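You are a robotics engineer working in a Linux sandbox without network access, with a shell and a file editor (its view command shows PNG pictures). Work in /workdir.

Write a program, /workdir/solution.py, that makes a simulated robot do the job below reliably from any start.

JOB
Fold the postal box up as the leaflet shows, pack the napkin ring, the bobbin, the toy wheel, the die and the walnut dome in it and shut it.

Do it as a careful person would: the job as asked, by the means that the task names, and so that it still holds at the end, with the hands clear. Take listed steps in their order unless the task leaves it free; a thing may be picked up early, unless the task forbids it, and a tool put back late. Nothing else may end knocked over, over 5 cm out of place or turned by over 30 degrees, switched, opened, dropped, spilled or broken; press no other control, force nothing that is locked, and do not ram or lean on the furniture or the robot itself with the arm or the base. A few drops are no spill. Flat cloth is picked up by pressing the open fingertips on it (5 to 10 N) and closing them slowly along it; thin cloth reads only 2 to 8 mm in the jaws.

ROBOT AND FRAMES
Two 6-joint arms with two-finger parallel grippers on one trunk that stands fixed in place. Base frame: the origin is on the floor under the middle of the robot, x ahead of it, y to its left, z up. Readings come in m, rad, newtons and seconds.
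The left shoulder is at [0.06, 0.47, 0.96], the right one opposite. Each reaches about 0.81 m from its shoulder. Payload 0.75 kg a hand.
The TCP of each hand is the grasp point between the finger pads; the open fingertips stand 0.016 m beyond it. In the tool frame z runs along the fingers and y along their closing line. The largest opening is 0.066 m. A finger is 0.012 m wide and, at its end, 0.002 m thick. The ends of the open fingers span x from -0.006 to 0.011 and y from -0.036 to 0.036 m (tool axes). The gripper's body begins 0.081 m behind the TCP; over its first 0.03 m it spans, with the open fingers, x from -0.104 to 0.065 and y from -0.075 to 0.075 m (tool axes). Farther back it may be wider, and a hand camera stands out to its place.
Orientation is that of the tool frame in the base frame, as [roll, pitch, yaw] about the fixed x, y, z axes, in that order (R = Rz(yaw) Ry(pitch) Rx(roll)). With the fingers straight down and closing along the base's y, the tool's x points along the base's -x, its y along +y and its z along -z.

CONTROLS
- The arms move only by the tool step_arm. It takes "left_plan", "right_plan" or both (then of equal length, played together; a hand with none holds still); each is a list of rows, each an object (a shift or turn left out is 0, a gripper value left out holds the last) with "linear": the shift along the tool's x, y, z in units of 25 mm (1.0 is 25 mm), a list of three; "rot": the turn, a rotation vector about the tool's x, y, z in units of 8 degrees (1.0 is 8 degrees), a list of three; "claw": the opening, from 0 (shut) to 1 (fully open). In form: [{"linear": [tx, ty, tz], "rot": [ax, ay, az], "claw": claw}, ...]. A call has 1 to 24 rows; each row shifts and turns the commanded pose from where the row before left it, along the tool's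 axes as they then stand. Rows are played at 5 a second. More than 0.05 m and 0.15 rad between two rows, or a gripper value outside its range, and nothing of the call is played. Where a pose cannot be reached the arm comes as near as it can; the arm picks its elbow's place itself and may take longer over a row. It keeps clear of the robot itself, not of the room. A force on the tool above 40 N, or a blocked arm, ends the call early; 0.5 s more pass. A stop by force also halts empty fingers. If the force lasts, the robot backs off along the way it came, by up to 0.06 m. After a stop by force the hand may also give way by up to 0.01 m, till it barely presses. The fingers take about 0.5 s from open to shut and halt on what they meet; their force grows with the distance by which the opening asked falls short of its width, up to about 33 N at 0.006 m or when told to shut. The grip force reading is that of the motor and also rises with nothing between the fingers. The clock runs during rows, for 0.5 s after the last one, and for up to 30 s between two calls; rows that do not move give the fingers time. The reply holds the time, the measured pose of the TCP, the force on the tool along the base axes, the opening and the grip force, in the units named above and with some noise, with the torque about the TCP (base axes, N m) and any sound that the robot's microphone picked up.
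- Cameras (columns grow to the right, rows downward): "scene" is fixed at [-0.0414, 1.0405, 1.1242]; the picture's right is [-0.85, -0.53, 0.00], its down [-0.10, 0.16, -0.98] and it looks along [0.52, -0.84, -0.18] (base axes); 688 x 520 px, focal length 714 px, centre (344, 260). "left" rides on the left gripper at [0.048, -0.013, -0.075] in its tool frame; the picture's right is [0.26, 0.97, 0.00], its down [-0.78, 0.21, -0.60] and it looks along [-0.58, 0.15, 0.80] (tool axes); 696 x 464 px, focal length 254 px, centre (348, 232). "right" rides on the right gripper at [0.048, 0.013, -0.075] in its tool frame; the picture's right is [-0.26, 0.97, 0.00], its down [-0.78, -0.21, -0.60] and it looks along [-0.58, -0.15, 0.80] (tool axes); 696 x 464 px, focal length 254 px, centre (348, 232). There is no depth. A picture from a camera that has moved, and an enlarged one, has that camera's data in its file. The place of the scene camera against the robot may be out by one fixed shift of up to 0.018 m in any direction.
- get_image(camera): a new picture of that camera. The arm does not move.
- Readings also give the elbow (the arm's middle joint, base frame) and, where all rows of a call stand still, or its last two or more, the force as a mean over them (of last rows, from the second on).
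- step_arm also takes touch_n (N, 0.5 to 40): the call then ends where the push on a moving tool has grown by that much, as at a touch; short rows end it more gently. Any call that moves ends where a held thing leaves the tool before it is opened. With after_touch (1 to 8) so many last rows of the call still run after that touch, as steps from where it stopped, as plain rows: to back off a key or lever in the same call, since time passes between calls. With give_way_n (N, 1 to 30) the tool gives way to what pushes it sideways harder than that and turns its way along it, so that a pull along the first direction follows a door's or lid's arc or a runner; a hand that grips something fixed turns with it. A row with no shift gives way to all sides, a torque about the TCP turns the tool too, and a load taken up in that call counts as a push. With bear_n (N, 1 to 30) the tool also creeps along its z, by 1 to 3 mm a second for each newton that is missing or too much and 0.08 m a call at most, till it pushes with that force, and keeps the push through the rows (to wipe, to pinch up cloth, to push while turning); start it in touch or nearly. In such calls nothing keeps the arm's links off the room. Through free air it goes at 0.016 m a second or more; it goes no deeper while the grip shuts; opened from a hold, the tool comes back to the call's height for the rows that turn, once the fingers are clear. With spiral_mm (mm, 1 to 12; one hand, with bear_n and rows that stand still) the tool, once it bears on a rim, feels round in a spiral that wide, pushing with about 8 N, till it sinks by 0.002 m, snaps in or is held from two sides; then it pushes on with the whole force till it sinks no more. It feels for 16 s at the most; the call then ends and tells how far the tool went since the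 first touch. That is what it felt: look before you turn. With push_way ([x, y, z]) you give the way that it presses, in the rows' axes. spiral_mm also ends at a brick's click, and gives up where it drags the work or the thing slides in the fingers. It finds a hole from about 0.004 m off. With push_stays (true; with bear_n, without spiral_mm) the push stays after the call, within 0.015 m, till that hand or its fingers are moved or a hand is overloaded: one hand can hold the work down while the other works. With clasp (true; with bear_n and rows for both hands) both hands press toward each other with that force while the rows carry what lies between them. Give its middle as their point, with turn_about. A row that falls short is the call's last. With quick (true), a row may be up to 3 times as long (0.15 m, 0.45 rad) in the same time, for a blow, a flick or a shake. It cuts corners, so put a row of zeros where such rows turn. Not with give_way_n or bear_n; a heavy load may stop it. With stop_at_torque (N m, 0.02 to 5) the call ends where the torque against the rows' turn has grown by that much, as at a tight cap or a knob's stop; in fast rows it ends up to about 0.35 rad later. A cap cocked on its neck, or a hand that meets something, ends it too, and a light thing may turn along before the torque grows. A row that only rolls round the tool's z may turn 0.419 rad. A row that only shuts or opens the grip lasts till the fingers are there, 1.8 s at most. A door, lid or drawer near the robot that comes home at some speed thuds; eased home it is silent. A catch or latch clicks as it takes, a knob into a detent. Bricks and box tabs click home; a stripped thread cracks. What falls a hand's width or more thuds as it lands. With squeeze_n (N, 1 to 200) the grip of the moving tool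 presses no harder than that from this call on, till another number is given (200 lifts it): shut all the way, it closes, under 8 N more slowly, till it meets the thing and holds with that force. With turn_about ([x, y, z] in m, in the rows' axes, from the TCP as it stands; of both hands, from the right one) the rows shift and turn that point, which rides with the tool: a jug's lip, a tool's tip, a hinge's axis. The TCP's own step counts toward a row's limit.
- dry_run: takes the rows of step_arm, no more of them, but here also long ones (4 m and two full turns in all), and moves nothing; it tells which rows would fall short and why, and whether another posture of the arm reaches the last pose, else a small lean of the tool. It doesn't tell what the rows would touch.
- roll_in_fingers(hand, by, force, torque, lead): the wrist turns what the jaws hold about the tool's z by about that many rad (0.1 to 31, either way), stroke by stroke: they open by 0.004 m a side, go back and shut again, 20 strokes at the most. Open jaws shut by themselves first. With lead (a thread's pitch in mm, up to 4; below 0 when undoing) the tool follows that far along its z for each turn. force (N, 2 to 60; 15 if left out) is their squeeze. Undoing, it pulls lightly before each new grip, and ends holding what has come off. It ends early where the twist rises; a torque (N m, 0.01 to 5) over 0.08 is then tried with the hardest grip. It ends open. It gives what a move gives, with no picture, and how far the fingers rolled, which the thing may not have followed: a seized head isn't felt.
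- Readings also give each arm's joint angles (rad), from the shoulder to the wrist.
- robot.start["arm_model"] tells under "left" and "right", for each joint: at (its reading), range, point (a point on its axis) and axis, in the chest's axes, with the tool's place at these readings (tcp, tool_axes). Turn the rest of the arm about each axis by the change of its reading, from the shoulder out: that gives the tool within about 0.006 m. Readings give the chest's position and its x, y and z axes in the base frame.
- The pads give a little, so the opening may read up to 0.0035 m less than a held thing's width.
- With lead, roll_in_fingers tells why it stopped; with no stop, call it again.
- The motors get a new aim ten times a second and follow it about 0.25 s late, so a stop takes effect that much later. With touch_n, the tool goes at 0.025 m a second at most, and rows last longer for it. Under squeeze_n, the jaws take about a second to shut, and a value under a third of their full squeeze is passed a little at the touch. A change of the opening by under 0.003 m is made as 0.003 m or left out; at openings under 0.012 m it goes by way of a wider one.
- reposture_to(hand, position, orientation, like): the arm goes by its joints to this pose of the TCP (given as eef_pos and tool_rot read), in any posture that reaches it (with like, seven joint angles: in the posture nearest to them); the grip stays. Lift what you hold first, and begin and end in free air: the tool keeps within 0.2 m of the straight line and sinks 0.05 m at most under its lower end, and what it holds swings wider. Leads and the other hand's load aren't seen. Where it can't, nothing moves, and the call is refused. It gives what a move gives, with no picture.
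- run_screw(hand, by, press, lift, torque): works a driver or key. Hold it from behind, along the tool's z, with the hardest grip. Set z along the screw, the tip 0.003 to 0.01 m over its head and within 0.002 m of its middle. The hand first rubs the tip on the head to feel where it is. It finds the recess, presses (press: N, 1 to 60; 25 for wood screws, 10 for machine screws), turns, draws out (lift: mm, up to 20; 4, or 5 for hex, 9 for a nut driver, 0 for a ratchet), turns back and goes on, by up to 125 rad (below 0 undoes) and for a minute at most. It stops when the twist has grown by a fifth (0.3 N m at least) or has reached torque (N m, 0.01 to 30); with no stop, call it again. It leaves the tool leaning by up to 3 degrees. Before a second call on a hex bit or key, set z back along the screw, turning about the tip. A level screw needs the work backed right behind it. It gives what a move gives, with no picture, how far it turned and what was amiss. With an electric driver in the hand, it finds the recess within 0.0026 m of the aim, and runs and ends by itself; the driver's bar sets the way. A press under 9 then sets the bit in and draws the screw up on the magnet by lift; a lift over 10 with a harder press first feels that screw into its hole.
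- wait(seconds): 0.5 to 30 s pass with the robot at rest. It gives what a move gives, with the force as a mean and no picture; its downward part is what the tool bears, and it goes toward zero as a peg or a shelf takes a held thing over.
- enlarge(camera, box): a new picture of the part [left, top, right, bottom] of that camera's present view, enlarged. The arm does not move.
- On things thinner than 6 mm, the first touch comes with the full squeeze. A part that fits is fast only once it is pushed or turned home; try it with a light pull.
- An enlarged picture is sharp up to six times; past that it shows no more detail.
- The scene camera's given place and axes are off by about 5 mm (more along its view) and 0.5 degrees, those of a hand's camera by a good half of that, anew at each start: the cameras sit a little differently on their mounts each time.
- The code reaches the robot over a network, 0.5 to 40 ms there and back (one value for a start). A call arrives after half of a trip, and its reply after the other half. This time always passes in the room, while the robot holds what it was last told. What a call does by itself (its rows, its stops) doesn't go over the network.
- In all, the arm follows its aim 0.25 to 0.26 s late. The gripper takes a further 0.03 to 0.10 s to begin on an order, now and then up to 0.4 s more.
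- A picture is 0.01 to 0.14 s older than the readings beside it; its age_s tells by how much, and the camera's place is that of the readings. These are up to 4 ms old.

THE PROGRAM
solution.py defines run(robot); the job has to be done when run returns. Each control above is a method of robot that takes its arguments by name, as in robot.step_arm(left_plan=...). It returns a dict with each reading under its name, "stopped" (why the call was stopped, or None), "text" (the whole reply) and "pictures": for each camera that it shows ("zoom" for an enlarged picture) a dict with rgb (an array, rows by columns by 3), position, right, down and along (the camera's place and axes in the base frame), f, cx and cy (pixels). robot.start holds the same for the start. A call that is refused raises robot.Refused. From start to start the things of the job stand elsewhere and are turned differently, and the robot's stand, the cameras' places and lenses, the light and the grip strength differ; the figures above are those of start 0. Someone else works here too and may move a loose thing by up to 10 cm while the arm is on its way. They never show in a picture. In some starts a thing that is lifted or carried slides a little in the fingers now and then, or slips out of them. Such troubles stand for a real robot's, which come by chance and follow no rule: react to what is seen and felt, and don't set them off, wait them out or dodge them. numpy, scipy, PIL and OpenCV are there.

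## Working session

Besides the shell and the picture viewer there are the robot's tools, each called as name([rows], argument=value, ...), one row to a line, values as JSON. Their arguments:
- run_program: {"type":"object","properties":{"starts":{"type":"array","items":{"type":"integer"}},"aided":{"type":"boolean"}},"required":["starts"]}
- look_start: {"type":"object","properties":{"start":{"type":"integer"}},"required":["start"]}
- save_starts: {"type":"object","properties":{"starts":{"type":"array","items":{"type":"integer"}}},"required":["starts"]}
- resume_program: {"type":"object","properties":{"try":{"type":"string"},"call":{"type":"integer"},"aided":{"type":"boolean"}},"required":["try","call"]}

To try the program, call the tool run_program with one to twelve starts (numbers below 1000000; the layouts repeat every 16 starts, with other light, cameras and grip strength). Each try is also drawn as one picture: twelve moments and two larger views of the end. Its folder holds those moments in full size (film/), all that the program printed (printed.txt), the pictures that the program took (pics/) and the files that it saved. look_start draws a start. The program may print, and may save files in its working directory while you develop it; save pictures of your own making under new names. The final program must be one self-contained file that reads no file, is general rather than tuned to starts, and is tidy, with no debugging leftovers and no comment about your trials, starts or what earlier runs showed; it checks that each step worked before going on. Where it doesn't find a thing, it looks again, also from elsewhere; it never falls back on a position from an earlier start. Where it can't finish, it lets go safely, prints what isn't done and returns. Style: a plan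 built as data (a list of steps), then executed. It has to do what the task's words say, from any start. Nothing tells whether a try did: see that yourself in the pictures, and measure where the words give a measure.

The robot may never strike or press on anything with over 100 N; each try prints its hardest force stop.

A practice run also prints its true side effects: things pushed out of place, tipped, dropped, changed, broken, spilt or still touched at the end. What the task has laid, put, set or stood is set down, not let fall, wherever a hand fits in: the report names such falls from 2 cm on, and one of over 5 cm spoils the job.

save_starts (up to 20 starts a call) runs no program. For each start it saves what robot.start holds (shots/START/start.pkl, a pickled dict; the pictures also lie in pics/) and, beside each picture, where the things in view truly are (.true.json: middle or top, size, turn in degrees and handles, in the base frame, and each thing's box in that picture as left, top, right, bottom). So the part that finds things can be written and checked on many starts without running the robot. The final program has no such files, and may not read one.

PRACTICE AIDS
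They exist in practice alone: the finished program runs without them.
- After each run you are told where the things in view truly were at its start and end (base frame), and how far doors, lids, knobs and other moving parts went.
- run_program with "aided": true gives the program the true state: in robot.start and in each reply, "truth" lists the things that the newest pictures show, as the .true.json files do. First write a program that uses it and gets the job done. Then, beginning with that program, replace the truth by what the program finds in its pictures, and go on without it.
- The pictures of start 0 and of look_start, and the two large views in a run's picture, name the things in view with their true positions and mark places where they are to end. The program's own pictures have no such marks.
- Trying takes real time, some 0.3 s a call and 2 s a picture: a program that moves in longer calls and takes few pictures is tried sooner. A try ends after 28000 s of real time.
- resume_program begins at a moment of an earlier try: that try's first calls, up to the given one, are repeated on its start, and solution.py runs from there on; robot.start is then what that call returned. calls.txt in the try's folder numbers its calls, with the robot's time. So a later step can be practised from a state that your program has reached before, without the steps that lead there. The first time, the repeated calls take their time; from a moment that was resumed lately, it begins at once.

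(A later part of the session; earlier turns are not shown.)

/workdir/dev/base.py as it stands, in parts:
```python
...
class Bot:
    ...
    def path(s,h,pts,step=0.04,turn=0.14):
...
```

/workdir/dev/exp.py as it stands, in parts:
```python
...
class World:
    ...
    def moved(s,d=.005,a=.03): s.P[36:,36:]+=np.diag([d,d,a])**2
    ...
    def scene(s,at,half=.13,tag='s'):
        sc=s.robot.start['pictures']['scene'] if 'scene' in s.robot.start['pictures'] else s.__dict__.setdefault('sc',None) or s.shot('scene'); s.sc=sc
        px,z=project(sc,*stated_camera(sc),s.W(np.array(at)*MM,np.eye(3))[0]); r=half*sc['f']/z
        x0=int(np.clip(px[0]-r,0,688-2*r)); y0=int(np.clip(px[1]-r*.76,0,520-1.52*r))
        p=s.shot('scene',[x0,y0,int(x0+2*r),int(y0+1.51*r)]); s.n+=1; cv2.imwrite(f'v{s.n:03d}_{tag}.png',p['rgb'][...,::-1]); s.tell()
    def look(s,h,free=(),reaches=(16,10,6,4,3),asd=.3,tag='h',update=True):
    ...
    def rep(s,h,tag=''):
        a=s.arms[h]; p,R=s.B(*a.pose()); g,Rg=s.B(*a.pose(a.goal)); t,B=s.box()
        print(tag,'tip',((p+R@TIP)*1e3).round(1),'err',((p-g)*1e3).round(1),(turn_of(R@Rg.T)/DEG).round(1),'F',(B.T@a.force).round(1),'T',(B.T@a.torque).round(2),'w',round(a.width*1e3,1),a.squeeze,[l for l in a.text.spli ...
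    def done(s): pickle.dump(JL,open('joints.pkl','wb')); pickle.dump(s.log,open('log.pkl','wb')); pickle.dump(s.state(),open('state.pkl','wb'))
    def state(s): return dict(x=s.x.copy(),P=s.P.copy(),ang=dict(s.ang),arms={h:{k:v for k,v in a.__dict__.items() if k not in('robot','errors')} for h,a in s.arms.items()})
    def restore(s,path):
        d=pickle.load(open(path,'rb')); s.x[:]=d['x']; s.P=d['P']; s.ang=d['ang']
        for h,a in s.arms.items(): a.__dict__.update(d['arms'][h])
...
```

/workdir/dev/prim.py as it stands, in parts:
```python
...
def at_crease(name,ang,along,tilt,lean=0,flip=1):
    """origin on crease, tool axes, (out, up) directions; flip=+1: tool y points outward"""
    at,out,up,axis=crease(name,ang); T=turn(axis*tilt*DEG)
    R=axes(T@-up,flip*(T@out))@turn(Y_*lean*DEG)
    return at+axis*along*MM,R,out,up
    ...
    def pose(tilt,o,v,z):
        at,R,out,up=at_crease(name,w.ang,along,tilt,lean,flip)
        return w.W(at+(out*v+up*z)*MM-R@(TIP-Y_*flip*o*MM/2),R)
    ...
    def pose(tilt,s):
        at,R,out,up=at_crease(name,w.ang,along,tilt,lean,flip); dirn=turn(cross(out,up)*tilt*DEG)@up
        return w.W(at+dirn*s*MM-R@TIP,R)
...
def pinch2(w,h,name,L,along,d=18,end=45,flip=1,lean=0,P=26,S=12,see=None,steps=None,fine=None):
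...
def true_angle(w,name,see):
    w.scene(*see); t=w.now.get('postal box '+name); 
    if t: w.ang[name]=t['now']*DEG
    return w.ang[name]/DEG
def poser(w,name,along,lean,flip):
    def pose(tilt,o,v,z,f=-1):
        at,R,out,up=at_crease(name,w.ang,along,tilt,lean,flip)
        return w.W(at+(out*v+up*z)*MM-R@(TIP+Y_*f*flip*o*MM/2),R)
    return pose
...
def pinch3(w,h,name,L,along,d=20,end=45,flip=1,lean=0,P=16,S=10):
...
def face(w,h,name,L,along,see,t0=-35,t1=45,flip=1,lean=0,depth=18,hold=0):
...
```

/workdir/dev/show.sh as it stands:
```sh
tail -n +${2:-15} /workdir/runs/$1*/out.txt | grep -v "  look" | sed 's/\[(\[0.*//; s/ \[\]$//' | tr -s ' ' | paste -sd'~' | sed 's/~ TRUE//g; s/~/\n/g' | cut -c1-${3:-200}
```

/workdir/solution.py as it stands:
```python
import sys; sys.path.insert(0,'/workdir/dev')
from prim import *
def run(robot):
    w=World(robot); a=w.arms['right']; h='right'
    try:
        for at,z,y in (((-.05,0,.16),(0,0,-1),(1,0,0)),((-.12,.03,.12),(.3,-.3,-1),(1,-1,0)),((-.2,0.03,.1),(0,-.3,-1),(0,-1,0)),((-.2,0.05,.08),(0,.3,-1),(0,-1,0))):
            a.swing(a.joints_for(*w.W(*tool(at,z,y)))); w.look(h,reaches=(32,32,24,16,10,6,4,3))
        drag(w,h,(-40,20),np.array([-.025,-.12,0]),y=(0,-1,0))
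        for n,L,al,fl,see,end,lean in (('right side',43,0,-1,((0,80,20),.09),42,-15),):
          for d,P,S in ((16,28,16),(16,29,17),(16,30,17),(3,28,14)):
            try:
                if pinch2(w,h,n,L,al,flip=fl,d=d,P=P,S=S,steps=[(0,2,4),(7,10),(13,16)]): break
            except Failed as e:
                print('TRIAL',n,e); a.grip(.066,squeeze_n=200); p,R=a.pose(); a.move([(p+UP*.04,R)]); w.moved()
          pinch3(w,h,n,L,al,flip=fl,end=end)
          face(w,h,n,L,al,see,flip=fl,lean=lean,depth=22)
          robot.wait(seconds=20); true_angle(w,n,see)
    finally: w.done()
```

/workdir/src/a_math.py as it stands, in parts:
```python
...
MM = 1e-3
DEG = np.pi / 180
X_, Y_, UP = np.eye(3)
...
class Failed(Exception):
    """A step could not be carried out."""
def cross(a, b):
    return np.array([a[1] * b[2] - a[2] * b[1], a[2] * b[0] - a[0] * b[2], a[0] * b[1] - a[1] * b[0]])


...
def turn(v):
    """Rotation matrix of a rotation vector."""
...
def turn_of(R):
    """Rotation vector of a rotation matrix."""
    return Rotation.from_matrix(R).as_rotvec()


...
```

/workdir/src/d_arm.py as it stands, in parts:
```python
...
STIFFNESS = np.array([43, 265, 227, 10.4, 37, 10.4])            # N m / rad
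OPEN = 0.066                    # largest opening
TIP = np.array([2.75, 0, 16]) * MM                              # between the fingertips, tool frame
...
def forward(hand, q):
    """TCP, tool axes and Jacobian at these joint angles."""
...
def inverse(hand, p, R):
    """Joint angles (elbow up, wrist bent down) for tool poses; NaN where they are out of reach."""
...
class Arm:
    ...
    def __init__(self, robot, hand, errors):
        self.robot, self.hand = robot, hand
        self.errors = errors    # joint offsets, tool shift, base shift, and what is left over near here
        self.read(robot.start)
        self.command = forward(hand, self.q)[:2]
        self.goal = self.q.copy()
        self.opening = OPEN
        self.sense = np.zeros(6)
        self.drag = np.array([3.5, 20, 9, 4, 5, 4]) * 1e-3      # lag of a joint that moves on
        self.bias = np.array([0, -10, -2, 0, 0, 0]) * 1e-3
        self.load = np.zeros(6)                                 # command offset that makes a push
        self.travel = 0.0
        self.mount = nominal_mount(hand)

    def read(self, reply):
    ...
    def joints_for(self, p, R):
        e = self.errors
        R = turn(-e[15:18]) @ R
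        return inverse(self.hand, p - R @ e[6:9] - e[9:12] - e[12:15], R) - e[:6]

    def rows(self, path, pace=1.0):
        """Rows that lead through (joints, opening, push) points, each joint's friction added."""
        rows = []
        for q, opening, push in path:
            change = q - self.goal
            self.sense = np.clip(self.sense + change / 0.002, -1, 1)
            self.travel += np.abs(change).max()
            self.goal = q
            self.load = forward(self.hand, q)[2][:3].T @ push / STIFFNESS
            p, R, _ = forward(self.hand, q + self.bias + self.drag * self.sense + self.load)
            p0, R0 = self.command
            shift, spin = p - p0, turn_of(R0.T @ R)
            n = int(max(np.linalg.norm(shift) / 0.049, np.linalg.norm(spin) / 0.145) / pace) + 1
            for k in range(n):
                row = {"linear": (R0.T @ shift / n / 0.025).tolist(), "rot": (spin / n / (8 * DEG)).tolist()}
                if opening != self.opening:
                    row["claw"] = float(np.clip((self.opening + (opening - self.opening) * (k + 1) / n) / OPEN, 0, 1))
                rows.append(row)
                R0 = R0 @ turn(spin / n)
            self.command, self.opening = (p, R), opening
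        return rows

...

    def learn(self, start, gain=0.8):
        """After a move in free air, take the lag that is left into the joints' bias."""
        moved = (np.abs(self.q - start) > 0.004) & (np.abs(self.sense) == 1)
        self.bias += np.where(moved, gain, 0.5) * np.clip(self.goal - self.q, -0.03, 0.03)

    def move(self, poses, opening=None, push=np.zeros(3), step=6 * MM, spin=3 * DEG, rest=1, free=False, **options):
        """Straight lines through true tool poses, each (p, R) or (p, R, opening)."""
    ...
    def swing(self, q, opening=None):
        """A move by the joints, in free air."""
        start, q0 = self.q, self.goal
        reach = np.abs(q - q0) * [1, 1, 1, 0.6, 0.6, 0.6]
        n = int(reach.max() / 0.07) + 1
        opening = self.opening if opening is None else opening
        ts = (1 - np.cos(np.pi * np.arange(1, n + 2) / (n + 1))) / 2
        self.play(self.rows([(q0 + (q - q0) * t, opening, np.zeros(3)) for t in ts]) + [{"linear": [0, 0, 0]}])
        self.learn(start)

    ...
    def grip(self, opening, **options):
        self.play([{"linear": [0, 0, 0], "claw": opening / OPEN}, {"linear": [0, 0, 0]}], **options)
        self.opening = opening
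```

View /workdir/start0/pics/000_scene.png

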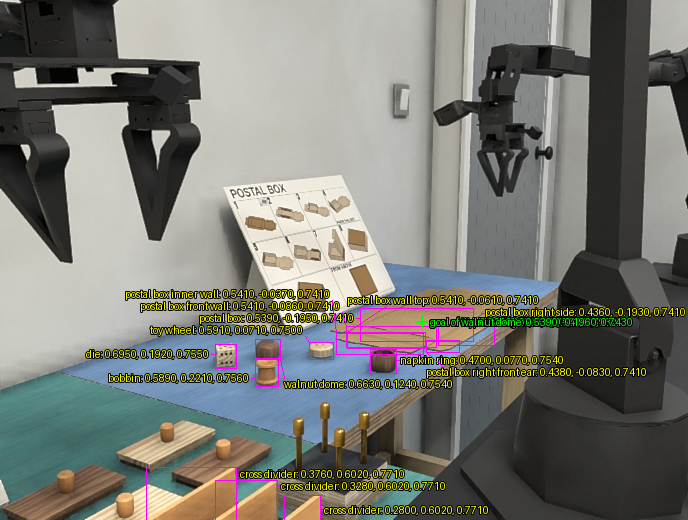

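```bash
cd /workdir; ls runs/017_start14 runs/002_start13 runs/003_start14| head -80; ls pics; cat dev/mont.py; python3 -c "
import json
t=json.load(open('shots/14/pics/000_scene.true.json'))
print(json.dumps(t)[:3500])"
```

```text
runs/002_start13:
calls.txt
film
film.png
pics
printed.txt
solution.py

runs/003_start14:
calls.txt
film
film.png
pics
printed.txt
solution.py

runs/017_start14:
calls.txt
film
film.png
joints.pkl
log.pkl
out.txt
pics
printed.txt
solution.py
state.pkl
v001_h.png
v002_h.png
v003_h.png
v004_h.png
v005_h.png
v006_h.png
v007_h.png
v008_h.png
v009_s.png
v010_s.png
v011_s.png
v012_s.png
v013_s.png
v014_s.png
v015_s.png
v016_s.png
v017_s.png
v018_s.png
v019_h.png
v020_s.png
v021_s.png
v022_s.png
v023_s.png
v024_s.png
v025_s.png
v026_s.png
v027_s.png
v028_s.png
v029_s.png
v030_h.png
v031_h.png
v032_h.png
v033_h.png
v034_s.png
v035_s.png
v036_s.png
v037_s.png
v038_s.png
v039_s.png
v040_s.png
v041_s.png
v042_s.png
a.png
b.png
sc0.png
sc1.png
sc2.png
sc3.png
import sys,glob
from PIL import Image, ImageDraw
def mont(files,out,cols=2,scale=1.0):
    ims=[Image.open(f).convert('RGB') for f in files]
    w=int(max(i.width for i in ims)*scale); h=int(max(i.height for i in ims)*scale)
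    W=Image.new('RGB',(w*cols,h*((len(ims)+cols-1)//cols)))
    for k,(i,f) in enumerate(zip(ims,files)):
        i=i.resize((int(i.width*scale),int(i.height*scale)),Image.LANCZOS)
        ImageDraw.Draw(i).text((3,3),f.split('/')[-1],fill=(255,255,0))
        W.paste(i,((k%cols)*w,(k//cols)*h))
    W.save(out)
if __name__=='__main__':
    mont(sys.argv[4:],sys.argv[1],int(sys.argv[2]),float(sys.argv[3]))
{"time_s": 0.0, "things": [{"name": "postal box", "centre": [0.531, -0.196, 0.741], "size": [0.163, 0.173, 0.003], "yaw": -175.0, "tilt": 0, "foot_top_z": [0.74, 0.743], "box": [295, 289, 395, 334]}, {"name": "napkin ring", "centre": [0.456, 0.033, 0.754], "size": [0.042, 0.042, 0.028], "yaw": -90.0, "tilt": 0, "foot_top_z": [0.74, 0.768], "box": [263, 271, 280, 288]}, {"name": "postal box inside", "top": [0.531, -0.197, 0.743], "size": [0.136, 0.136], "yaw": -175.0}, {"name": "bobbin", "centre": [0.549, 0.169, 0.756], "size": [0.034, 0.034, 0.032], "yaw": -86.0, "tilt": 0, "foot_top_z": [0.74, 0.772], "box": [273, 248, 285, 263]}, {"name": "toy wheel", "centre": [0.604, 0.059, 0.75], "size": [0.041, 0.041, 0.02], "yaw": -82.0, "tilt": 0, "foot_top_z": [0.74, 0.76], "box": [309, 261, 325, 272]}, {"name": "die", "centre": [0.572, 0.23, 0.755], "size": [0.03, 0.03, 0.03], "yaw": -72.0, "tilt": 0, "foot_top_z": [0.74, 0.77], "box": [269, 240, 283, 254]}, {"name": "walnut dome", "centre": [0.642, 0.137, 0.754], "size": [0.04, 0.04, 0.028], "yaw": -84.0, "tilt": 0, "foot_top_z": [0.74, 0.768], "box": [307, 247, 322, 260]}, {"name": "postal box right side", "centre": [0.428, -0.205, 0.741], "moves": "turns", "axis": [-0.09, 1.0, 0.0], "pivot": [0.449, -0.203, 0.741], "now": 0.0, "shut_open": [90.0, 0.0], "box": [280, 307, 338, 339]}, {"name": "postal box right front ear", "centre":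 [0.418, -0.095, 0.741], "handles": [[0.421, -0.074, 0.741]], "moves": "turns", "axis": [1.0, 0.09, 0.0], "pivot": [0.42, -0.122, 0.741], "now": -0.0, "shut_open": [90.0, 0.0], "box": [272, 299, 294, 312]}, {"name": "postal box right back ear", "centre": [0.438, -0.312, 0.741], "handles": [[0.443, -0.33, 0.741]], "moves": "turns", "axis": [-1.0, -0.09, 0.0], "pivot": [0.435, -0.288, 0.741], "now": 0.0, "shut_open": [90.0, 0.0], "box": [324, 333, 352, 347]}, {"name": "postal box front wall", "centre": [0.521, -0.088, 0.741], "moves": "turns", "axis": [1.0, 0.09, 0.0], "pivot": [0.523, -0.109, 0.741], "now": -0.0, "shut_open": [90.0, 0.0], "box": [284, 284, 349, 307]}, {"name": "postal box wall top", "centre": [0.519, -0.063, 0.741], "moves": "turns", "axis": [1.0, 0.09, 0.0], "pivot": [0.519, -0.067, 0.741], "now": 0.0, "shut_open": [90.0, 0.0], "box": [284, 283, 338, 300]}, {"name": "postal box inner wall", "centre": [0.517, -0.039, 0.741], "handles": [[0.516, -0.026, 0.741]], "moves": "turns", "axis": [1.0, 0.09, 0.0], "pivot": [0.519, -0.06, 0.741], "now": 0.0, "shut_open": [90.0, 0.0], "box": [276, 278, 336, 299]}, {"name": "postal box back wall", "centre": [0.54, -0.304, 0.741], "moves": "turns", "axis": [-1.0, -0.09, 0.0], "pivot": [0.538, -0.282, 0.741], "now": -0.0, "shut_open": [90.0, 0.0], "box": [339, 313, 409, 341]}, {"name": "brass corner pin", "centre": [0.347, 0.433, 0.788], "size": [0.011, 0.011, 0.085], "yaw": -90.0, "tilt": 0, "foot_top_z": [0.746, 0.831], "box": [170, 216, 175, 235]}, {"name": "brass corner pin", "centre": [0.299, 0.433, 0.788], "size": [0.011, 0.011, 0.085], "yaw": -90.0, "tilt": 0, "foot_top_z": [0.746, 0.831], "box": [154, 219, 158, 238]}]}
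```

```bash
cd /workdir; cat > /tmp/ik.py <<'E'
import sys; sys.path.insert(0,'/workdir/dev')
from prim import *
B=turn(UP*95*DEG); t=np.array([.506,-.316,.7415])
for flip in (1,):
  for lean in (-15,0,15):
    print('lean',lean)
    for tilt in (-35,-20,0,20,45):
        at,R,out,up=at_crease('right side',{},0,tilt,lean,flip); s=.021
        p=at+(turn(cross(out,up)*tilt*DEG)@up)*s-R@TIP
        print(tilt,inverse('right',t+B@p,B@R).round(2))
E
python3 /tmp/ik.py
```

```text
lean -15
-35 [0.33 0.37 2.48 2.82 0.37 2.07]
-20 [ 0.29  0.35  2.29  1.05  0.22 -2.42]
0 [ 0.25  0.46  1.98  0.41  0.7  -1.72]
20 [ 0.22  0.68  1.62  0.33  1.18 -1.57]
45 [ 0.2   1.03  1.1   0.35  1.76 -1.42]
lean 0
-35 [ 0.54  0.37  2.42 -2.25  0.33  1.09]
-20 [ 0.47  0.36  2.24 -0.52  0.26 -0.7 ]
0 [ 0.39  0.48  1.92  0.    0.74 -1.27]
20 [ 0.34  0.69  1.55  0.09  1.23 -1.36]
45 [ 0.3   1.07  0.99  0.16  1.85 -1.38]
lean 15
-35 [ 0.7   0.44  2.3  -1.52  0.56  0.53]
-20 [ 0.61  0.43  2.13 -0.81  0.57 -0.3 ]
0 [ 0.52  0.54  1.83 -0.3   0.9  -0.93]
20 [ 0.45  0.75  1.48 -0.13  1.34 -1.2 ]
45 [ 0.4   1.12  0.91 -0.04  1.93 -1.37]
```

```bash
cd /workdir; sed -i "s/('right side',43,0,-1,((0,80,20),.09),42,-15)/('right side',43,0,1,((0,80,20),.09),42,15)/" solution.py; cat solution.py | sed -n 8,10p
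```

```text
        drag(w,h,(-40,20),np.array([-.025,-.12,0]),y=(0,-1,0))
        for n,L,al,fl,see,end,lean in (('right side',43,0,1,((0,80,20),.09),42,15),):
          for d,P,S in ((16,28,16),(16,29,17),(16,30,17),(3,28,14)):
```

run_program(starts=[14], aided=true)

```text
start 14: the program crashed; ended at 77 s after 47 calls; force stops 0; side effects: none; picture: runs/018_start14/film.png
truly, at the start (base frame, m): postal box middle [0.531, -0.196, 0.741], turned -175.0 degrees; napkin ring middle [0.456, 0.033, 0.754], turned -90.0 degrees; postal box inside top [0.531, -0.197, 0.743], turned -175.0 degrees; bobbin middle [0.549, 0.169, 0.756], turned -86.0 degrees; toy wheel middle [0.604, 0.059, 0.75], turned -82.0 degrees; die middle [0.572, 0.23, 0.755], turned -72.0 degrees; walnut dome middle [0.642, 0.137, 0.754], turned -84.0 degrees; postal box right side middle [0.428, -0.205, 0.741], turned to 0.0 degrees (shut 90.0, open 0.0); postal box right front ear middle [0.418, -0.095, 0.741], turned to -0.0 degrees (shut 90.0, open 0.0); postal box right back ear middle [0.438, -0.312, 0.741], turned to 0.0 degrees (shut 90.0, open 0.0); postal box front wall middle [0.521, -0.088, 0.741], turned to -0.0 degrees (shut 90.0, open 0.0); postal box wall top middle [0.519, -0.063, 0.741], turned to 0.0 degrees (shut 90.0, open 0.0); postal box inner wall middle [0.517, -0.039, 0.741], turned to 0.0 degrees (shut 90.0, open 0.0); postal box back wall middle [0.54, -0.304, 0.741], turned to -0.0 degrees (shut 90.0, open 0.0); brass corner pin middle [0.347, 0.433, 0.788], turned -90.0 degrees; brass corner pin middle [0.299, 0.433, 0.788], turned -90.0 degrees
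truly, at the end (base frame, m): postal box middle [0.513, -0.293, 0.741], turned -171.0 degrees; napkin ring middle [0.456, 0.033, 0.754], turned -90.0 degrees; postal box inside top [0.513, -0.294, 0.743], turned -171.0 degrees; bobbin middle [0.549, 0.169, 0.756], turned -86.0 degrees; toy wheel middle [0.604, 0.059, 0.75], turned -82.0 degrees; die middle [0.572, 0.23, 0.755], turned -72.0 degrees; walnut dome middle [0.642, 0.137, 0.754], turned -84.0 degrees; postal box right side middle [0.414, -0.308, 0.752], turned to 30.0 degrees (shut 90.0, open 0.0); postal box right front ear middle [0.397, -0.199, 0.752], turned to 0.0 degrees (shut 90.0, open 0.0); postal box right back ear middle [0.43, -0.414, 0.752], turned to 0.3 degrees (shut 90.0, open 0.0); postal box front wall middle [0.496, -0.185, 0.742], turned to 0.3 degrees (shut 90.0, open 0.0); postal box back wall middle [0.529, -0.4, 0.742], turned to 0.1 degrees (shut 90.0, open 0.0); postal box wall top middle [0.493, -0.161, 0.742], turned to -0.0 degrees (shut 90.0, open 0.0); postal box inner wall middle [0.489, -0.137, 0.742], turned to 0.0 degrees (shut 90.0, open 0.0); postal box left side middle [0.615, -0.277, 0.742], turned to 0.3 degrees (shut 90.0, open 0.0); postal box left back ear middle [0.631, -0.383, 0.742], turned to 0.3 degrees (shut 90.0, open 0.0)
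truly, parts that move: postal box right side turns from 90 (shut) to 0 (open) degrees: 0 at the start, 0 to 65.1 on the way, 30 at the end; postal box right front ear turns from 90 (shut) to 0 (open) degrees: -0 at the start, -0 to -0 on the way, 0 at the end; postal box right back ear turns from 90 (shut) to 0 (open) degrees: 0 at the start, 0 to 0.3 on the way, 0.3 at the end; postal box front wall turns from 90 (shut) to 0 (open) degrees: -0 at the start, -0 to 0.3 on the way, 0.3 at the end; postal box wall top turns from 90 (shut) to 0 (open) degrees: 0 at the start, 0 to 0 on the way, -0 at the end; postal box inner wall turns from 90 (shut) to 0 (open) degrees: 0 at the start, 0 to 0 on the way, 0 at the end; postal box back wall turns from 90 (shut) to 0 (open) degrees: -0 at the start, -0 to 0.2 on the way, 0.1 at the end; postal box left side turns from 90 (shut) to 0 (open) degrees: 0 at the start, 0 to 0.3 on the way, 0.3 at the end
Traceback (most recent call last):
  File "solution.py", line 15, in run
    pinch3(w,h,n,L,al,flip=fl,end=end)
    ~~~~~~^^^^^^^^^^^^^^^^^^^^^^^^^^^^
  File "/workdir/dev/prim.py", line 117, in pinch3
    o=a.width/MM; a.move([pose(end,o,v,4)],rest=0); a.grip(.066,squeeze_n=200); p,R=a.pose(); a.move([(p+UP*.04,R)]); w.moved(.004,.01); w.ang[name]=25*DEG
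                  ~~~~~~^^^^^^^^^^^^^^^^^^^^^^^^^^
  File "/workdir/src/d_arm.py", line 135, in move
    self.play(self.rows(path) + [{"linear": [0, 0, 0]}] * rest, **options)
    ~~~~~~~~~^^^^^^^^^^^^^^^^^^^^^^^^^^^^^^^^^^^^^^^^^^^^^^^^^^^^^^^^^^^^^
  File "/workdir/dev/exp.py", line 10, in play
    try: _play(self,rows,**o)
         ~~~~~^^^^^^^^^^^^^^^
  File "/workdir/src/d_arm.py", line 115, in play
    raise Failed(f"the {self.hand} arm was stopped: {reply['stopped']}")
exp.Failed: the right arm was stopped: stopped in row 1 (right hand): the held thing left the tool; the commanded pose is now the measured one
```

```bash
cd /workdir; bash dev/show.sh 018 1 330; cat runs/018_start14/calls.txt | tail -22 | cut -c1-150
```

```text
left mount [ 45.8 -13.8 -76.3] 0.9791666666666666
right mount [ 51.9 12.2 -77.7] 1.0 {}  {}  {}  {}  {} 
dragged tip [-151.3 57.3 1.3] err [ 5.9 1.5 -0.2] [-0. -0.2 0.2] F [ 4. -5.7 4. ] T [ 0.11 -0.02 0.03] w 4.1 0.1
hand moved [-0.02671617 -0.11472304 0.00005831] {}  {}  {} 
TRIAL right side 16 28 16 -> 22.5 sq[0.5 0.1|-12.3 -0.5 F23,23 T-0.63 S14] 4[0.0 6.2|-12.2 -0.5 F21,22 T-0.83 S15] 10[-1.2 11.3|-12.2 -0.6 F26,28 T-0.84 S15] 16[-3.2 16.4|-12.6 -0.6 F30,33 T-0.76 S15]
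 rest 5.1 {'right side': 5} 
pinch3 14.0 tip [-0.5 94.1 7.5] err [-0.5 -0.3 -1.6] [-0.7 0. 0.2] F [-1.1 8. 17.5] T [-0.69 0.14 -0.05] w 57.5 7.5
pinch3 28.0 tip [-0.9 90.1 13.3] err [-0.6 -0.9 -2.5] [-1.3 0.6 0.6] F [-0.3 12.8 22.5] T [-0.41 -0.06 -0.06] w 54.5 9.1
pinch3 42.0 tip [-1. 82.4 17.7] err [-0.7 -3.4 -3. ] [-1.8 0.7 1. ] F [-0.3 13.8 26.7] T [0.03 0.05 0.08] w 50.4 8.0 {'right side': 65} 
26 41.5 s step_arm
27 42.2 s step_arm
28 42.9 s step_arm
29 48.6 s step_arm
30 50.3 s step_arm
31 51.7 s step_arm
32 53.4 s step_arm
33 53.4 s get_image
34 54.7 s step_arm
35 55.8 s step_arm
36 58.1 s step_arm
37 58.1 s get_image
38 60.1 s step_arm
39 60.1 s get_image
40 63.3 s step_arm
41 64.0 s step_arm
42 69.8 s step_arm
43 71.5 s step_arm
44 73.3 s step_arm
45 75.3 s step_arm
46 75.3 s get_image
47 76.8 s step_arm
```

```bash
cd /workdir; cat > solution.py <<'E'
import sys; sys.path.insert(0,'/workdir/dev')
from prim import *
def run(robot):
    robot.start['pictures']={}
    w=World(robot); w.restore('/workdir/runs/018_start14/state.pkl'); a=w.arms['right']; h='right'
    try:
        a.grip(.066,squeeze_n=200); p,R=a.pose(); a.move([(p+UP*.04,R)]); w.moved(.004,.01); w.ang['right side']=30*DEG
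        n,L,al,fl,see,end,lean='right side',43,0,1,((0,80,20),.09),42,15
        face(w,h,n,L,al,see,flip=fl,lean=lean,depth=22)
        robot.wait(seconds=20); true_angle(w,n,see)
    finally: w.done()
E
```

```text
(no output)
```

resume_program(try="018_start14", call=47, aided=true)

```text
start 14: the program ran to its end; ended at 131 s after 25 calls; force stops 0; side effects: none; picture: runs/019_start14/film.png
truly, at the start (base frame, m): postal box middle [0.531, -0.196, 0.741], turned -175.0 degrees; napkin ring middle [0.456, 0.033, 0.754], turned -90.0 degrees; postal box inside top [0.531, -0.197, 0.743], turned -175.0 degrees; bobbin middle [0.549, 0.169, 0.756], turned -86.0 degrees; toy wheel middle [0.604, 0.059, 0.75], turned -82.0 degrees; die middle [0.572, 0.23, 0.755], turned -72.0 degrees; walnut dome middle [0.642, 0.137, 0.754], turned -84.0 degrees; postal box right side middle [0.428, -0.205, 0.741], turned to 0.0 degrees (shut 90.0, open 0.0); postal box right front ear middle [0.418, -0.095, 0.741], turned to -0.0 degrees (shut 90.0, open 0.0); postal box right back ear middle [0.438, -0.312, 0.741], turned to 0.0 degrees (shut 90.0, open 0.0); postal box front wall middle [0.521, -0.088, 0.741], turned to -0.0 degrees (shut 90.0, open 0.0); postal box wall top middle [0.519, -0.063, 0.741], turned to 0.0 degrees (shut 90.0, open 0.0); postal box inner wall middle [0.517, -0.039, 0.741], turned to 0.0 degrees (shut 90.0, open 0.0); postal box back wall middle [0.54, -0.304, 0.741], turned to -0.0 degrees (shut 90.0, open 0.0); brass corner pin middle [0.347, 0.433, 0.788], turned -90.0 degrees; brass corner pin middle [0.299, 0.433, 0.788], turned -90.0 degrees
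truly, at the end (base frame, m): postal box middle [0.509, -0.291, 0.741], turned -171.0 degrees; napkin ring middle [0.456, 0.033, 0.754], turned -90.0 degrees; postal box inside top [0.509, -0.293, 0.743], turned -171.0 degrees; bobbin middle [0.549, 0.169, 0.756], turned -86.0 degrees; die middle [0.572, 0.23, 0.755], turned -72.0 degrees; walnut dome middle [0.642, 0.137, 0.754], turned -84.0 degrees; postal box right side middle [0.42, -0.304, 0.762], turned to 69.2 degrees (shut 90.0, open 0.0); postal box right front ear middle [0.404, -0.195, 0.762], turned to -0.2 degrees (shut 90.0, open 0.0); postal box right back ear middle [0.437, -0.411, 0.761], turned to -0.0 degrees (shut 90.0, open 0.0); postal box front wall middle [0.493, -0.184, 0.742], turned to 0.2 degrees (shut 90.0, open 0.0); postal box back wall middle [0.525, -0.398, 0.742], turned to 0.0 degrees (shut 90.0, open 0.0); postal box wall top middle [0.489, -0.159, 0.742], turned to -0.0 degrees (shut 90.0, open 0.0); postal box inner wall middle [0.485, -0.135, 0.742], turned to 0.0 degrees (shut 90.0, open 0.0); postal box left side middle [0.611, -0.276, 0.742], turned to 0.3 degrees (shut 90.0, open 0.0); postal box left front ear middle [0.594, -0.167, 0.742], turned to 0.3 degrees (shut 90.0, open 0.0); postal box right lid wing middle [0.448, -0.517, 0.742], turned to 0.0 degrees (shut 90.0, open 0.0)
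truly, parts that move: postal box right side turns from 90 (shut) to 0 (open) degrees: 0 at the start, 0 to 132.9 on the way, 69.2 at the end; postal box right front ear turns from 90 (shut) to 0 (open) degrees: -0 at the start, -0.2 to -0 on the way, -0.2 at the end; postal box right back ear turns from 90 (shut) to 0 (open) degrees: 0 at the start, 0 to 0.3 on the way, -0 at the end; postal box front wall turns from 90 (shut) to 0 (open) degrees: -0 at the start, -0 to 0.4 on the way, 0.2 at the end; postal box wall top turns from 90 (shut) to 0 (open) degrees: 0 at the start, 0 to 0 on the way, -0 at the end; postal box inner wall turns from 90 (shut) to 0 (open) degrees: 0 at the start, 0 to 0 on the way, 0 at the end; postal box back wall turns from 90 (shut) to 0 (open) degrees: -0 at the start, -0 to 0.2 on the way, 0 at the end; postal box left side turns from 90 (shut) to 0 (open) degrees: 0 at the start, 0 to 0.3 on the way, 0.3 at the end
```

```bash
cd /workdir; bash dev/show.sh 019 1 230; cd runs/019_start14; python3 ../../dev/mont.py /tmp/m.png 3 0.6 v*_s.png; ls
```

```text
 TRUE {'right side': 30} 
lower tip [28.74266708 1.5 ] flap 29.245408295832185
straddle tip [ 0.3 100.1 7.3] err [ 0.3 -0.4 -1. ] [ 0.4 -0.1 -0. ] F [-0.8 5.6 5.4] T [ 0.02 0.13 -0.08] w 23.7 0.0 {'right side': 30} 
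grip tip [ 0. 95.8 9.8] err [-0. -4.5 1.3] [-0.6 -0.1 0. ] F [-1.8 4.3 9.6] T [-0.33 -0.06 -0.07] w 6.7 14.4 {'right side': 38} 
s 11.928366135965172 dv 7.430861495761485
face -19 tip [ 0.3 80.6 16. ] err [ 0.2 -4.6 4.7] [-0.9 -0.5 -0.4] F [-3.3 5.5 12.8] T [-0.31 -0.17 0.08] w 3.2 17.4 {'right side': 63} 
face 2 tip [-0.2 73.8 18.1] err [-0.3 -6.9 6.2] [-1.5 -0.6 -0.2] F [-3.8 2.6 12.2] T [-0.33 0.1 -0.05] w 3.2 17.3 {'right side': 84} 
face 24 tip [-0.2 68.6 17.1] err [-0.4 -7.6 6.4] [-2. -0.7 -0.1] F [-1.8 0.5 12.3] T [-0.34 0.14 0.01] w 3.0 17.4 {'right side': 105} 
face 45 tip [ 0.5 69. 12.6] err [ 0.3 -3.9 4.4] [-1.1 -0.9 -0.3] F [-1.7 2.7 10.8] T [-0.12 0.1 0.05] w 2.1 18.5 {'right side': 133}  {'right side': 85}  {'right side': 69} 
 REST 69.2 {'right side': 69} 
calls.txt
film
film.png
joints.pkl
log.pkl
out.txt
pics
printed.txt
solution.py
state.pkl
v001_h.png
v002_s.png
v003_s.png
v004_s.png
v005_s.png
v006_s.png
v007_s.png
v008_s.png
v009_s.png
v010_s.png
```

View /tmp/m.png

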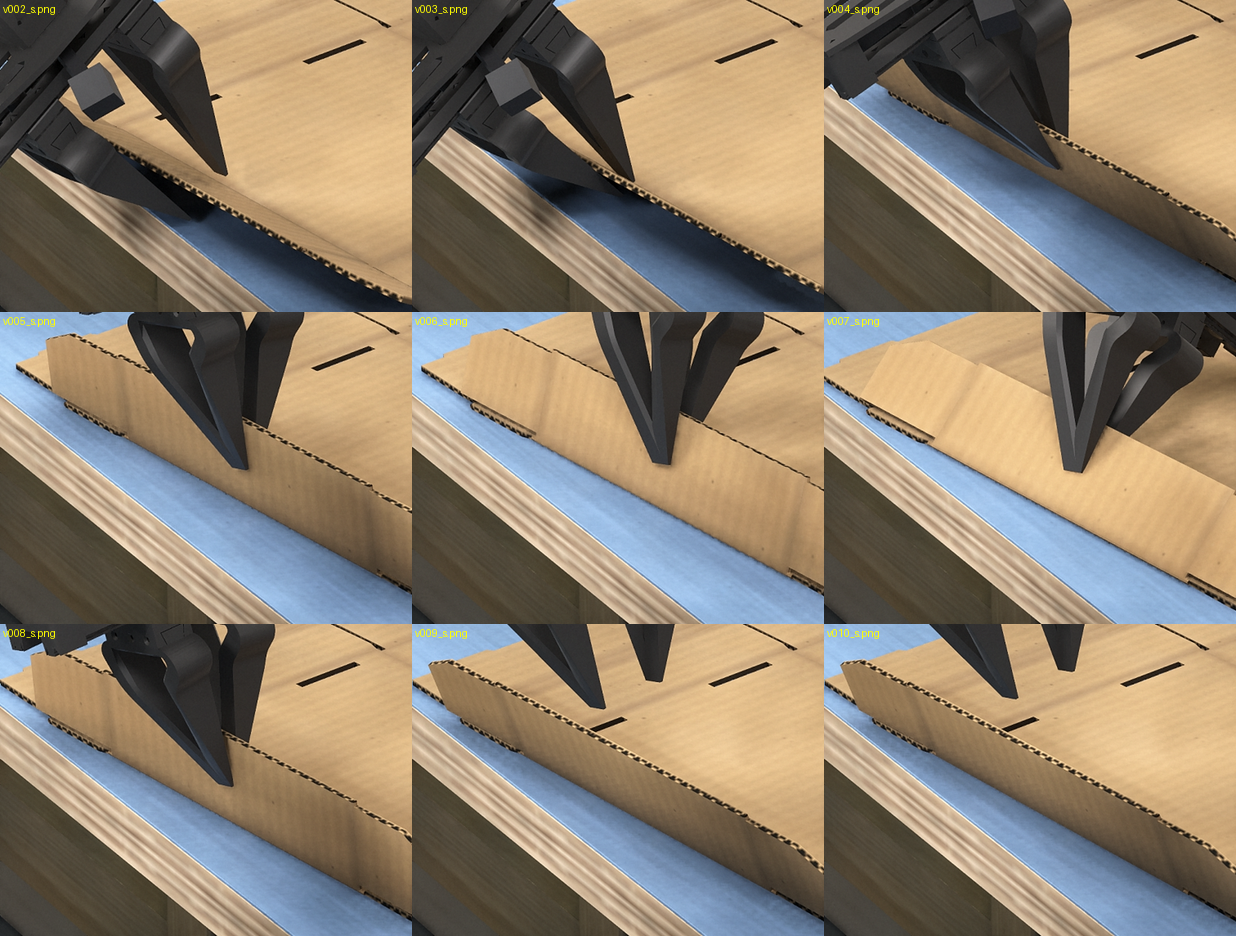

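```bash
cd /workdir; python3 - <<'E'
import re
s=open('src/d_arm.py').read()
old=s[s.index("    def rows(self, path"):s.index("    def learn(")]
new='''    def rows(self, q, opening, push):
        """Rows that lead on to these joint angles, with each joint's friction and the push added."""
        change = q - self.goal
        self.sense = np.clip(self.sense + change / 0.002, -1, 1)
        self.travel += np.abs(change).max()
        self.goal = q
        self.load = forward(self.hand, q)[2][:3].T @ push / STIFFNESS
        p, R, _ = forward(self.hand, q + self.bias + self.drag * self.sense + self.load)
        (p0, R0), rows = self.command, []
        shift, spin = p - p0, turn_of(R0.T @ R)
        n = int(max(np.linalg.norm(shift) / 0.049, np.linalg.norm(spin) / 0.145)) + 1
        for k in range(n):
            rows.append({"linear": (R0.T @ shift / n / 0.025).tolist(), "rot": (spin / n / (8 * DEG)).tolist()})
            if opening != self.opening:
                rows[-1]["claw"] = float(np.clip((self.opening + (opening - self.opening) * (k + 1) / n) / OPEN, 0, 1))
            R0 = R0 @ turn(spin / n)
        self.command, self.opening = (p, R), opening
        return rows

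    def play(self, path, **options):
        """Go through (joints, opening, push) points. Card that leaves the fingers is no reason to stay stopped."""
        path = list(path)
        while path:
            rows, ends = [], []
            while len(ends) < len(path) and len(rows) < 19:
                rows += self.rows(*path[len(ends)])
                ends.append(len(rows))
            reply = self.robot.step_arm(**{self.hand + "_plan": rows}, **options)
            self.read(reply)
            done = len(ends)
            if reply["stopped"]:
                self.command, self.goal = forward(self.hand, self.q)[:2], self.q.copy()
                if "left the tool" not in reply["stopped"]:
                    raise Failed(f"the {self.hand} arm was {reply['stopped']}")
                self.slips += 1
                row = re.search(r"row (\\d+)", reply["stopped"])
                done, self.opening = np.searchsorted(ends, int(row[1]) if row else len(rows)), self.width
            del path[:done]

'''
s=s.replace(old,new)
s=s.replace('''self.play(self.rows(path) + [{"linear": [0, 0, 0]}] * rest, **options)''','''self.play(path + path[-1:] * rest, **options)''')
s=s.replace('''self.play(self.rows([(q0 + (q - q0) * t, opening, np.zeros(3)) for t in ts]) + [{"linear": [0, 0, 0]}])''','''self.play([(q0 + (q - q0) * t, opening, np.zeros(3)) for t in [*ts, 1]])''')
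s=s.replace('''        self.play([{"linear": [0, 0, 0], "claw": opening / OPEN}, {"linear": [0, 0, 0]}], **options)
        self.opening = opening''','''        rows = [{"linear": [0, 0, 0], "claw": opening / OPEN}, {"linear": [0, 0, 0]}]
        reply = self.robot.step_arm(**{self.hand + "_plan": rows}, **options)
        self.read(reply)
        self.opening = opening
        if reply["stopped"]:
            self.command, self.goal = forward(self.hand, self.q)[:2], self.q.copy()''')
s=s.replace("self.travel = 0.0\n","self.travel = 0.0\n        self.slips = 0\n")
open('src/d_arm.py','w').write(s)
s=open('src/a_math.py').read(); open('src/a_math.py','w').write("import re\n\n"+s)
E
cat > dev/prim2.py <<'E'
from prim import *
def needed(L,phi,d,t):
    """opening at which the outer finger touches the flap's outer face"""
    e=np.array([np.cos(phi*DEG),np.sin(phi*DEG)]); n=np.array([e[1],-e[0]])
    Q=np.r_[np.linspace(0,L,200)[:,None]*e+1.5*n,[L*e-1.5*n]]-(-d,1.5)
    x=Q@(np.cos(t*DEG),np.sin(t*DEG)); h=Q@(-np.sin(t*DEG),np.cos(t*DEG))
    return (x-2*0*h-np.tan(5.5*DEG)*h)[h>=0].max()
def roll(w,h,name,L,along,see,end=160,flip=1,lean=0,P=20,S=14,T=26,hold=0,d=None):
    a=w.arms[h]; pose=poser(w,name,along,lean,flip)
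    f0=w.ang[name]/DEG; d=d or min(L+5,66-5-L*np.cos(f0*DEG))
    a.swing(a.joints_for(*pose(0,66,-d,65)),.066); w.look(h,free=[name]); f0=w.ang[name]/DEG
    a.move([pose(0,66,-d,1.5)],step=6*MM,rest=0); a.move([pose(0,66,-d,1.5)],push=-UP*P,rest=0); w.rep(h,f'pressed d {d:.0f}')
    f1=max(f0+20,T+np.arcsin(min(1,(L*np.sin(f0*DEG)+d*np.sin(T*DEG))/L))/DEG) if f0<50 else f0+30
    way=[(t,f) for t,f in zip(np.linspace(0,T,7),np.linspace(f0,f1,7))]+[(T-(f>140)*(f-140)*.2,f) for f in np.linspace(f1,end,9)[1:]]
    def at(t,f,pre=1): o=needed(L,f,d,t)-pre; return (*pose(t,o,-d,1.5+2*np.sin(t*DEG)),o*MM)
    for k in range(0,15,3):
        a.move([at(*x) for x in way[k:k+3]],push=-UP*P,rest=0,squeeze_n=S); w.rep(h,f'roll {way[k+2][0]:.0f} {way[k+2][1]:.0f} o {a.opening*1e3:.1f}'); w.scene(*see)
    if hold: w.robot.wait(seconds=hold)
    r=.585*(end-14)
    a.move([at(T,f,0) for f in np.linspace(end,r+10,5)[1:]]+[at(10,r,-8)],push=-UP*P*.6,rest=0,squeeze_n=200)
    o=a.opening/MM; a.move([pose(10,o,-d,4),pose(0,o,-d+3,65)]); w.moved(.004,.01); print('  REST',true_angle(w,name,see),'slips',a.slips)
def first(w,h,n,L,al,fl):
    a=w.arms[h]
    for d,P,S in ((16,28,16),(16,29,17),(16,30,17),(3,28,14)):
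        try:
            if pinch2(w,h,n,L,al,flip=fl,d=d,P=P,S=S,steps=[(0,2,4),(7,10),(13,16)]): break
        except Failed as e:
            print('TRIAL',n,e); a.grip(.066,squeeze_n=200); p,R=a.pose(); a.move([(p+UP*.04,R)]); w.moved()
def resume(robot,run):
    robot.start['pictures']={}
    w=World(robot); w.restore(glob.glob(f'/workdir/runs/{run}_*/state.pkl')[0]); return w
E
cat > solution.py <<'E'
import sys; sys.path.insert(0,'/workdir/dev')
from prim2 import *
def run(robot):
    w=resume(robot,'019'); a=w.arms['right']; h='right'
    try:
        roll(w,h,'right side',43,0,((0,80,20),.09),end=160)
        n='left side'; see=((0,-80,20),.09)
        first(w,h,n,43,-30,-1); pinch3(w,h,n,43,-30,flip=-1,end=40,lean=0); true_angle(w,n,see)
        roll(w,h,n,43,-30,see,end=135,flip=-1)
    finally: w.done()
E
cat > /tmp/ik.py <<'E'
import sys; sys.path.insert(0,'/workdir/dev')
from prim import *
B=turn(UP*99*DEG); t=np.array([.509,-.291,.7415])
for name,al,flip in (('left side',30,-1),('left side',-30,-1),('right side',0,1)):
  for lean in (0,):
    print(name,al,'lean',lean)
    for tilt in (0,20,40):
        at,R,out,up=at_crease(name,{},al,tilt,lean,flip); s=.021
        p=at-out*.016-R@(TIP-Y_*flip*.03)
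        print(tilt,(at*1e3).round(),inverse('right',t+B@p,B@R).round(2))
E
python3 /tmp/ik.py; tail -3 runs/019_start14/calls.txt
```

```text
left side 30 lean 0
0 [-30. -82.   0.] [ 0.3   1.05  0.86  0.    1.23 -1.43]
20 [-30. -82.   0.] [ 0.32  0.78  1.41 -0.1   0.6  -1.34]
40 [-30. -82.   0.] [ 0.34  0.68  1.76 -1.48  0.12  0.05]
left side -30 lean 0
0 [ 30. -82.   0.] [ 0.4   1.11  0.74  0.    1.29 -1.33]
20 [ 30. -82.   0.] [ 0.43  0.82  1.33 -0.15  0.65 -1.19]
40 [ 30. -82.   0.] [ 0.48  0.71  1.69 -1.26  0.21 -0.07]
right side 0 lean 0
0 [ 0. 82.  0.] [ 0.44  0.52  1.93  0.    0.68 -1.29]
20 [ 0. 82.  0.] [ 0.39  0.7   1.59  0.09  1.2  -1.38]
40 [ 0. 82.  0.] [ 0.36  0.95  1.18  0.13  1.7  -1.39]
70 110.2 s enlarge
71 130.8 s wait
72 130.8 s enlarge
```

```bash
cd /workdir; sed -i "s/for lean in (0,):/for lean in (-15,15):/; s/(('left side',30,-1),('left side',-30,-1),('right side',0,1))/(('left side',30,-1),)/" /tmp/ik.py; python3 /tmp/ik.py
```

```text
left side 30 lean -15
0 [-30. -82.   0.] [ 0.2   1.04  0.91  0.28  1.2  -1.63]
20 [-30. -82.   0.] [ 0.2   0.79  1.43  0.44  0.61 -1.89]
40 [-30. -82.   0.] [0.21 0.69 1.77 1.68 0.23 3.07]
left side 30 lean 15
0 [-30. -82.   0.] [ 0.39  1.12  0.75 -0.26  1.34 -1.27]
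20 [-30. -82.   0.] [ 0.42  0.84  1.32 -0.5   0.77 -0.93]
40 [-30. -82.   0.] [ 0.46  0.74  1.67 -1.31  0.47 -0.03]
```

```bash
cd /workdir; sed -i "s/first(w,h,n,43,-30,-1); pinch3(w,h,n,43,-30,flip=-1,end=40,lean=0)/first(w,h,n,43,30,-1); pinch3(w,h,n,43,30,flip=-1,end=40,lean=15)/; s/roll(w,h,n,43,-30,see,end=135,flip=-1)/roll(w,h,n,43,30,see,end=135,flip=-1,lean=15)/" solution.py; grep -n "def play" -A6 dev/exp.py
```

```text
8:def play(self,rows,**o):
9-    q0=self.q.copy()
10-    try: _play(self,rows,**o)
11-    finally: JL.append(dict(h=self.hand,q0=q0,q=self.q.copy(),goal=self.goal.copy(),cmd=inverse(self.hand,*self.command),sense=self.sense.copy(),load=self.load.copy(),n=len(rows),F=self.force.copy()))
12-Arm.play=play
13-class World:
14-    def __init__(s,robot):
```

resume_program(try="019_start14", call=72, aided=true)

```text
start 14: the program ran to its end; ended at 245 s after 87 calls; force stops 1, the hardest at 40 N; side effects: none; picture: runs/020_start14/film.png
truly, at the start (base frame, m): postal box middle [0.531, -0.196, 0.741], turned -175.0 degrees; napkin ring middle [0.456, 0.033, 0.754], turned -90.0 degrees; postal box inside top [0.531, -0.197, 0.743], turned -175.0 degrees; bobbin middle [0.549, 0.169, 0.756], turned -86.0 degrees; toy wheel middle [0.604, 0.059, 0.75], turned -82.0 degrees; die middle [0.572, 0.23, 0.755], turned -72.0 degrees; walnut dome middle [0.642, 0.137, 0.754], turned -84.0 degrees; postal box right side middle [0.428, -0.205, 0.741], turned to 0.0 degrees (shut 90.0, open 0.0); postal box right front ear middle [0.418, -0.095, 0.741], turned to -0.0 degrees (shut 90.0, open 0.0); postal box right back ear middle [0.438, -0.312, 0.741], turned to 0.0 degrees (shut 90.0, open 0.0); postal box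 front wall middle [0.521, -0.088, 0.741], turned to -0.0 degrees (shut 90.0, open 0.0); postal box wall top middle [0.519, -0.063, 0.741], turned to 0.0 degrees (shut 90.0, open 0.0); postal box inner wall middle [0.517, -0.039, 0.741], turned to 0.0 degrees (shut 90.0, open 0.0); postal box back wall middle [0.54, -0.304, 0.741], turned to -0.0 degrees (shut 90.0, open 0.0); brass corner pin middle [0.347, 0.433, 0.788], turned -90.0 degrees; brass corner pin middle [0.299, 0.433, 0.788], turned -90.0 degrees
truly, at the end (base frame, m): postal box middle [0.471, -0.286, 0.741], turned -178.0 degrees; napkin ring middle [0.456, 0.033, 0.754], turned -90.0 degrees; postal box inside top [0.471, -0.287, 0.743], turned -178.0 degrees; bobbin middle [0.549, 0.169, 0.756], turned -86.0 degrees; toy wheel middle [0.604, 0.059, 0.75], turned -82.0 degrees; die middle [0.572, 0.23, 0.755], turned -72.0 degrees; walnut dome middle [0.642, 0.137, 0.754], turned -84.0 degrees; postal box left side middle [0.574, -0.282, 0.747], turned to 14.2 degrees (shut 90.0, open 0.0); postal box left back ear middle [0.577, -0.39, 0.747], turned to 1.4 degrees (shut 90.0, open 0.0); postal box left front ear middle [0.57, -0.172, 0.747], turned to 0.4 degrees (shut 90.0, open 0.0); postal box back wall middle [0.475, -0.394, 0.742], turned to 0.0 degrees (shut 90.0, open 0.0); postal box front wall middle [0.468, -0.177, 0.742], turned to 1.0 degrees (shut 90.0, open 0.0); postal box left lid wing middle [0.572, -0.497, 0.742], turned to 0.8 degrees (shut 90.0, open 0.0); postal box wall top middle [0.467, -0.153, 0.742], turned to -0.1 degrees (shut 90.0, open 0.0); postal box right side middle [0.384, -0.289, 0.762], turned to 75.1 degrees (shut 90.0, open 0.0); leaflet middle [0.795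, -0.18, 0.873], turned -88.0 degrees
truly, parts that move: postal box right side turns from 90 (shut) to 0 (open) degrees: 0 at the start, 0 to 142.7 on the way, 75.1 at the end; postal box right front ear turns from 90 (shut) to 0 (open) degrees: -0 at the start, -12 to -0 on the way, -0.7 at the end; postal box right back ear turns from 90 (shut) to 0 (open) degrees: 0 at the start, -12.1 to 0.3 on the way, -0.6 at the end; postal box front wall turns from 90 (shut) to 0 (open) degrees: -0 at the start, -0 to 1.4 on the way, 1 at the end; postal box wall top turns from 90 (shut) to 0 (open) degrees: 0 at the start, -0.1 to 0 on the way, -0.1 at the end; postal box inner wall turns from 90 (shut) to 0 (open) degrees: 0 at the start, 0 to 0 on the way, -0 at the end; postal box back wall turns from 90 (shut) to 0 (open) degrees: -0 at the start, -0 to 2.8 on the way, 0 at the end; postal box left side turns from 90 (shut) to 0 (open) degrees: 0.3 at the start, -0.3 to 42.4 on the way, 14.2 at the end
```

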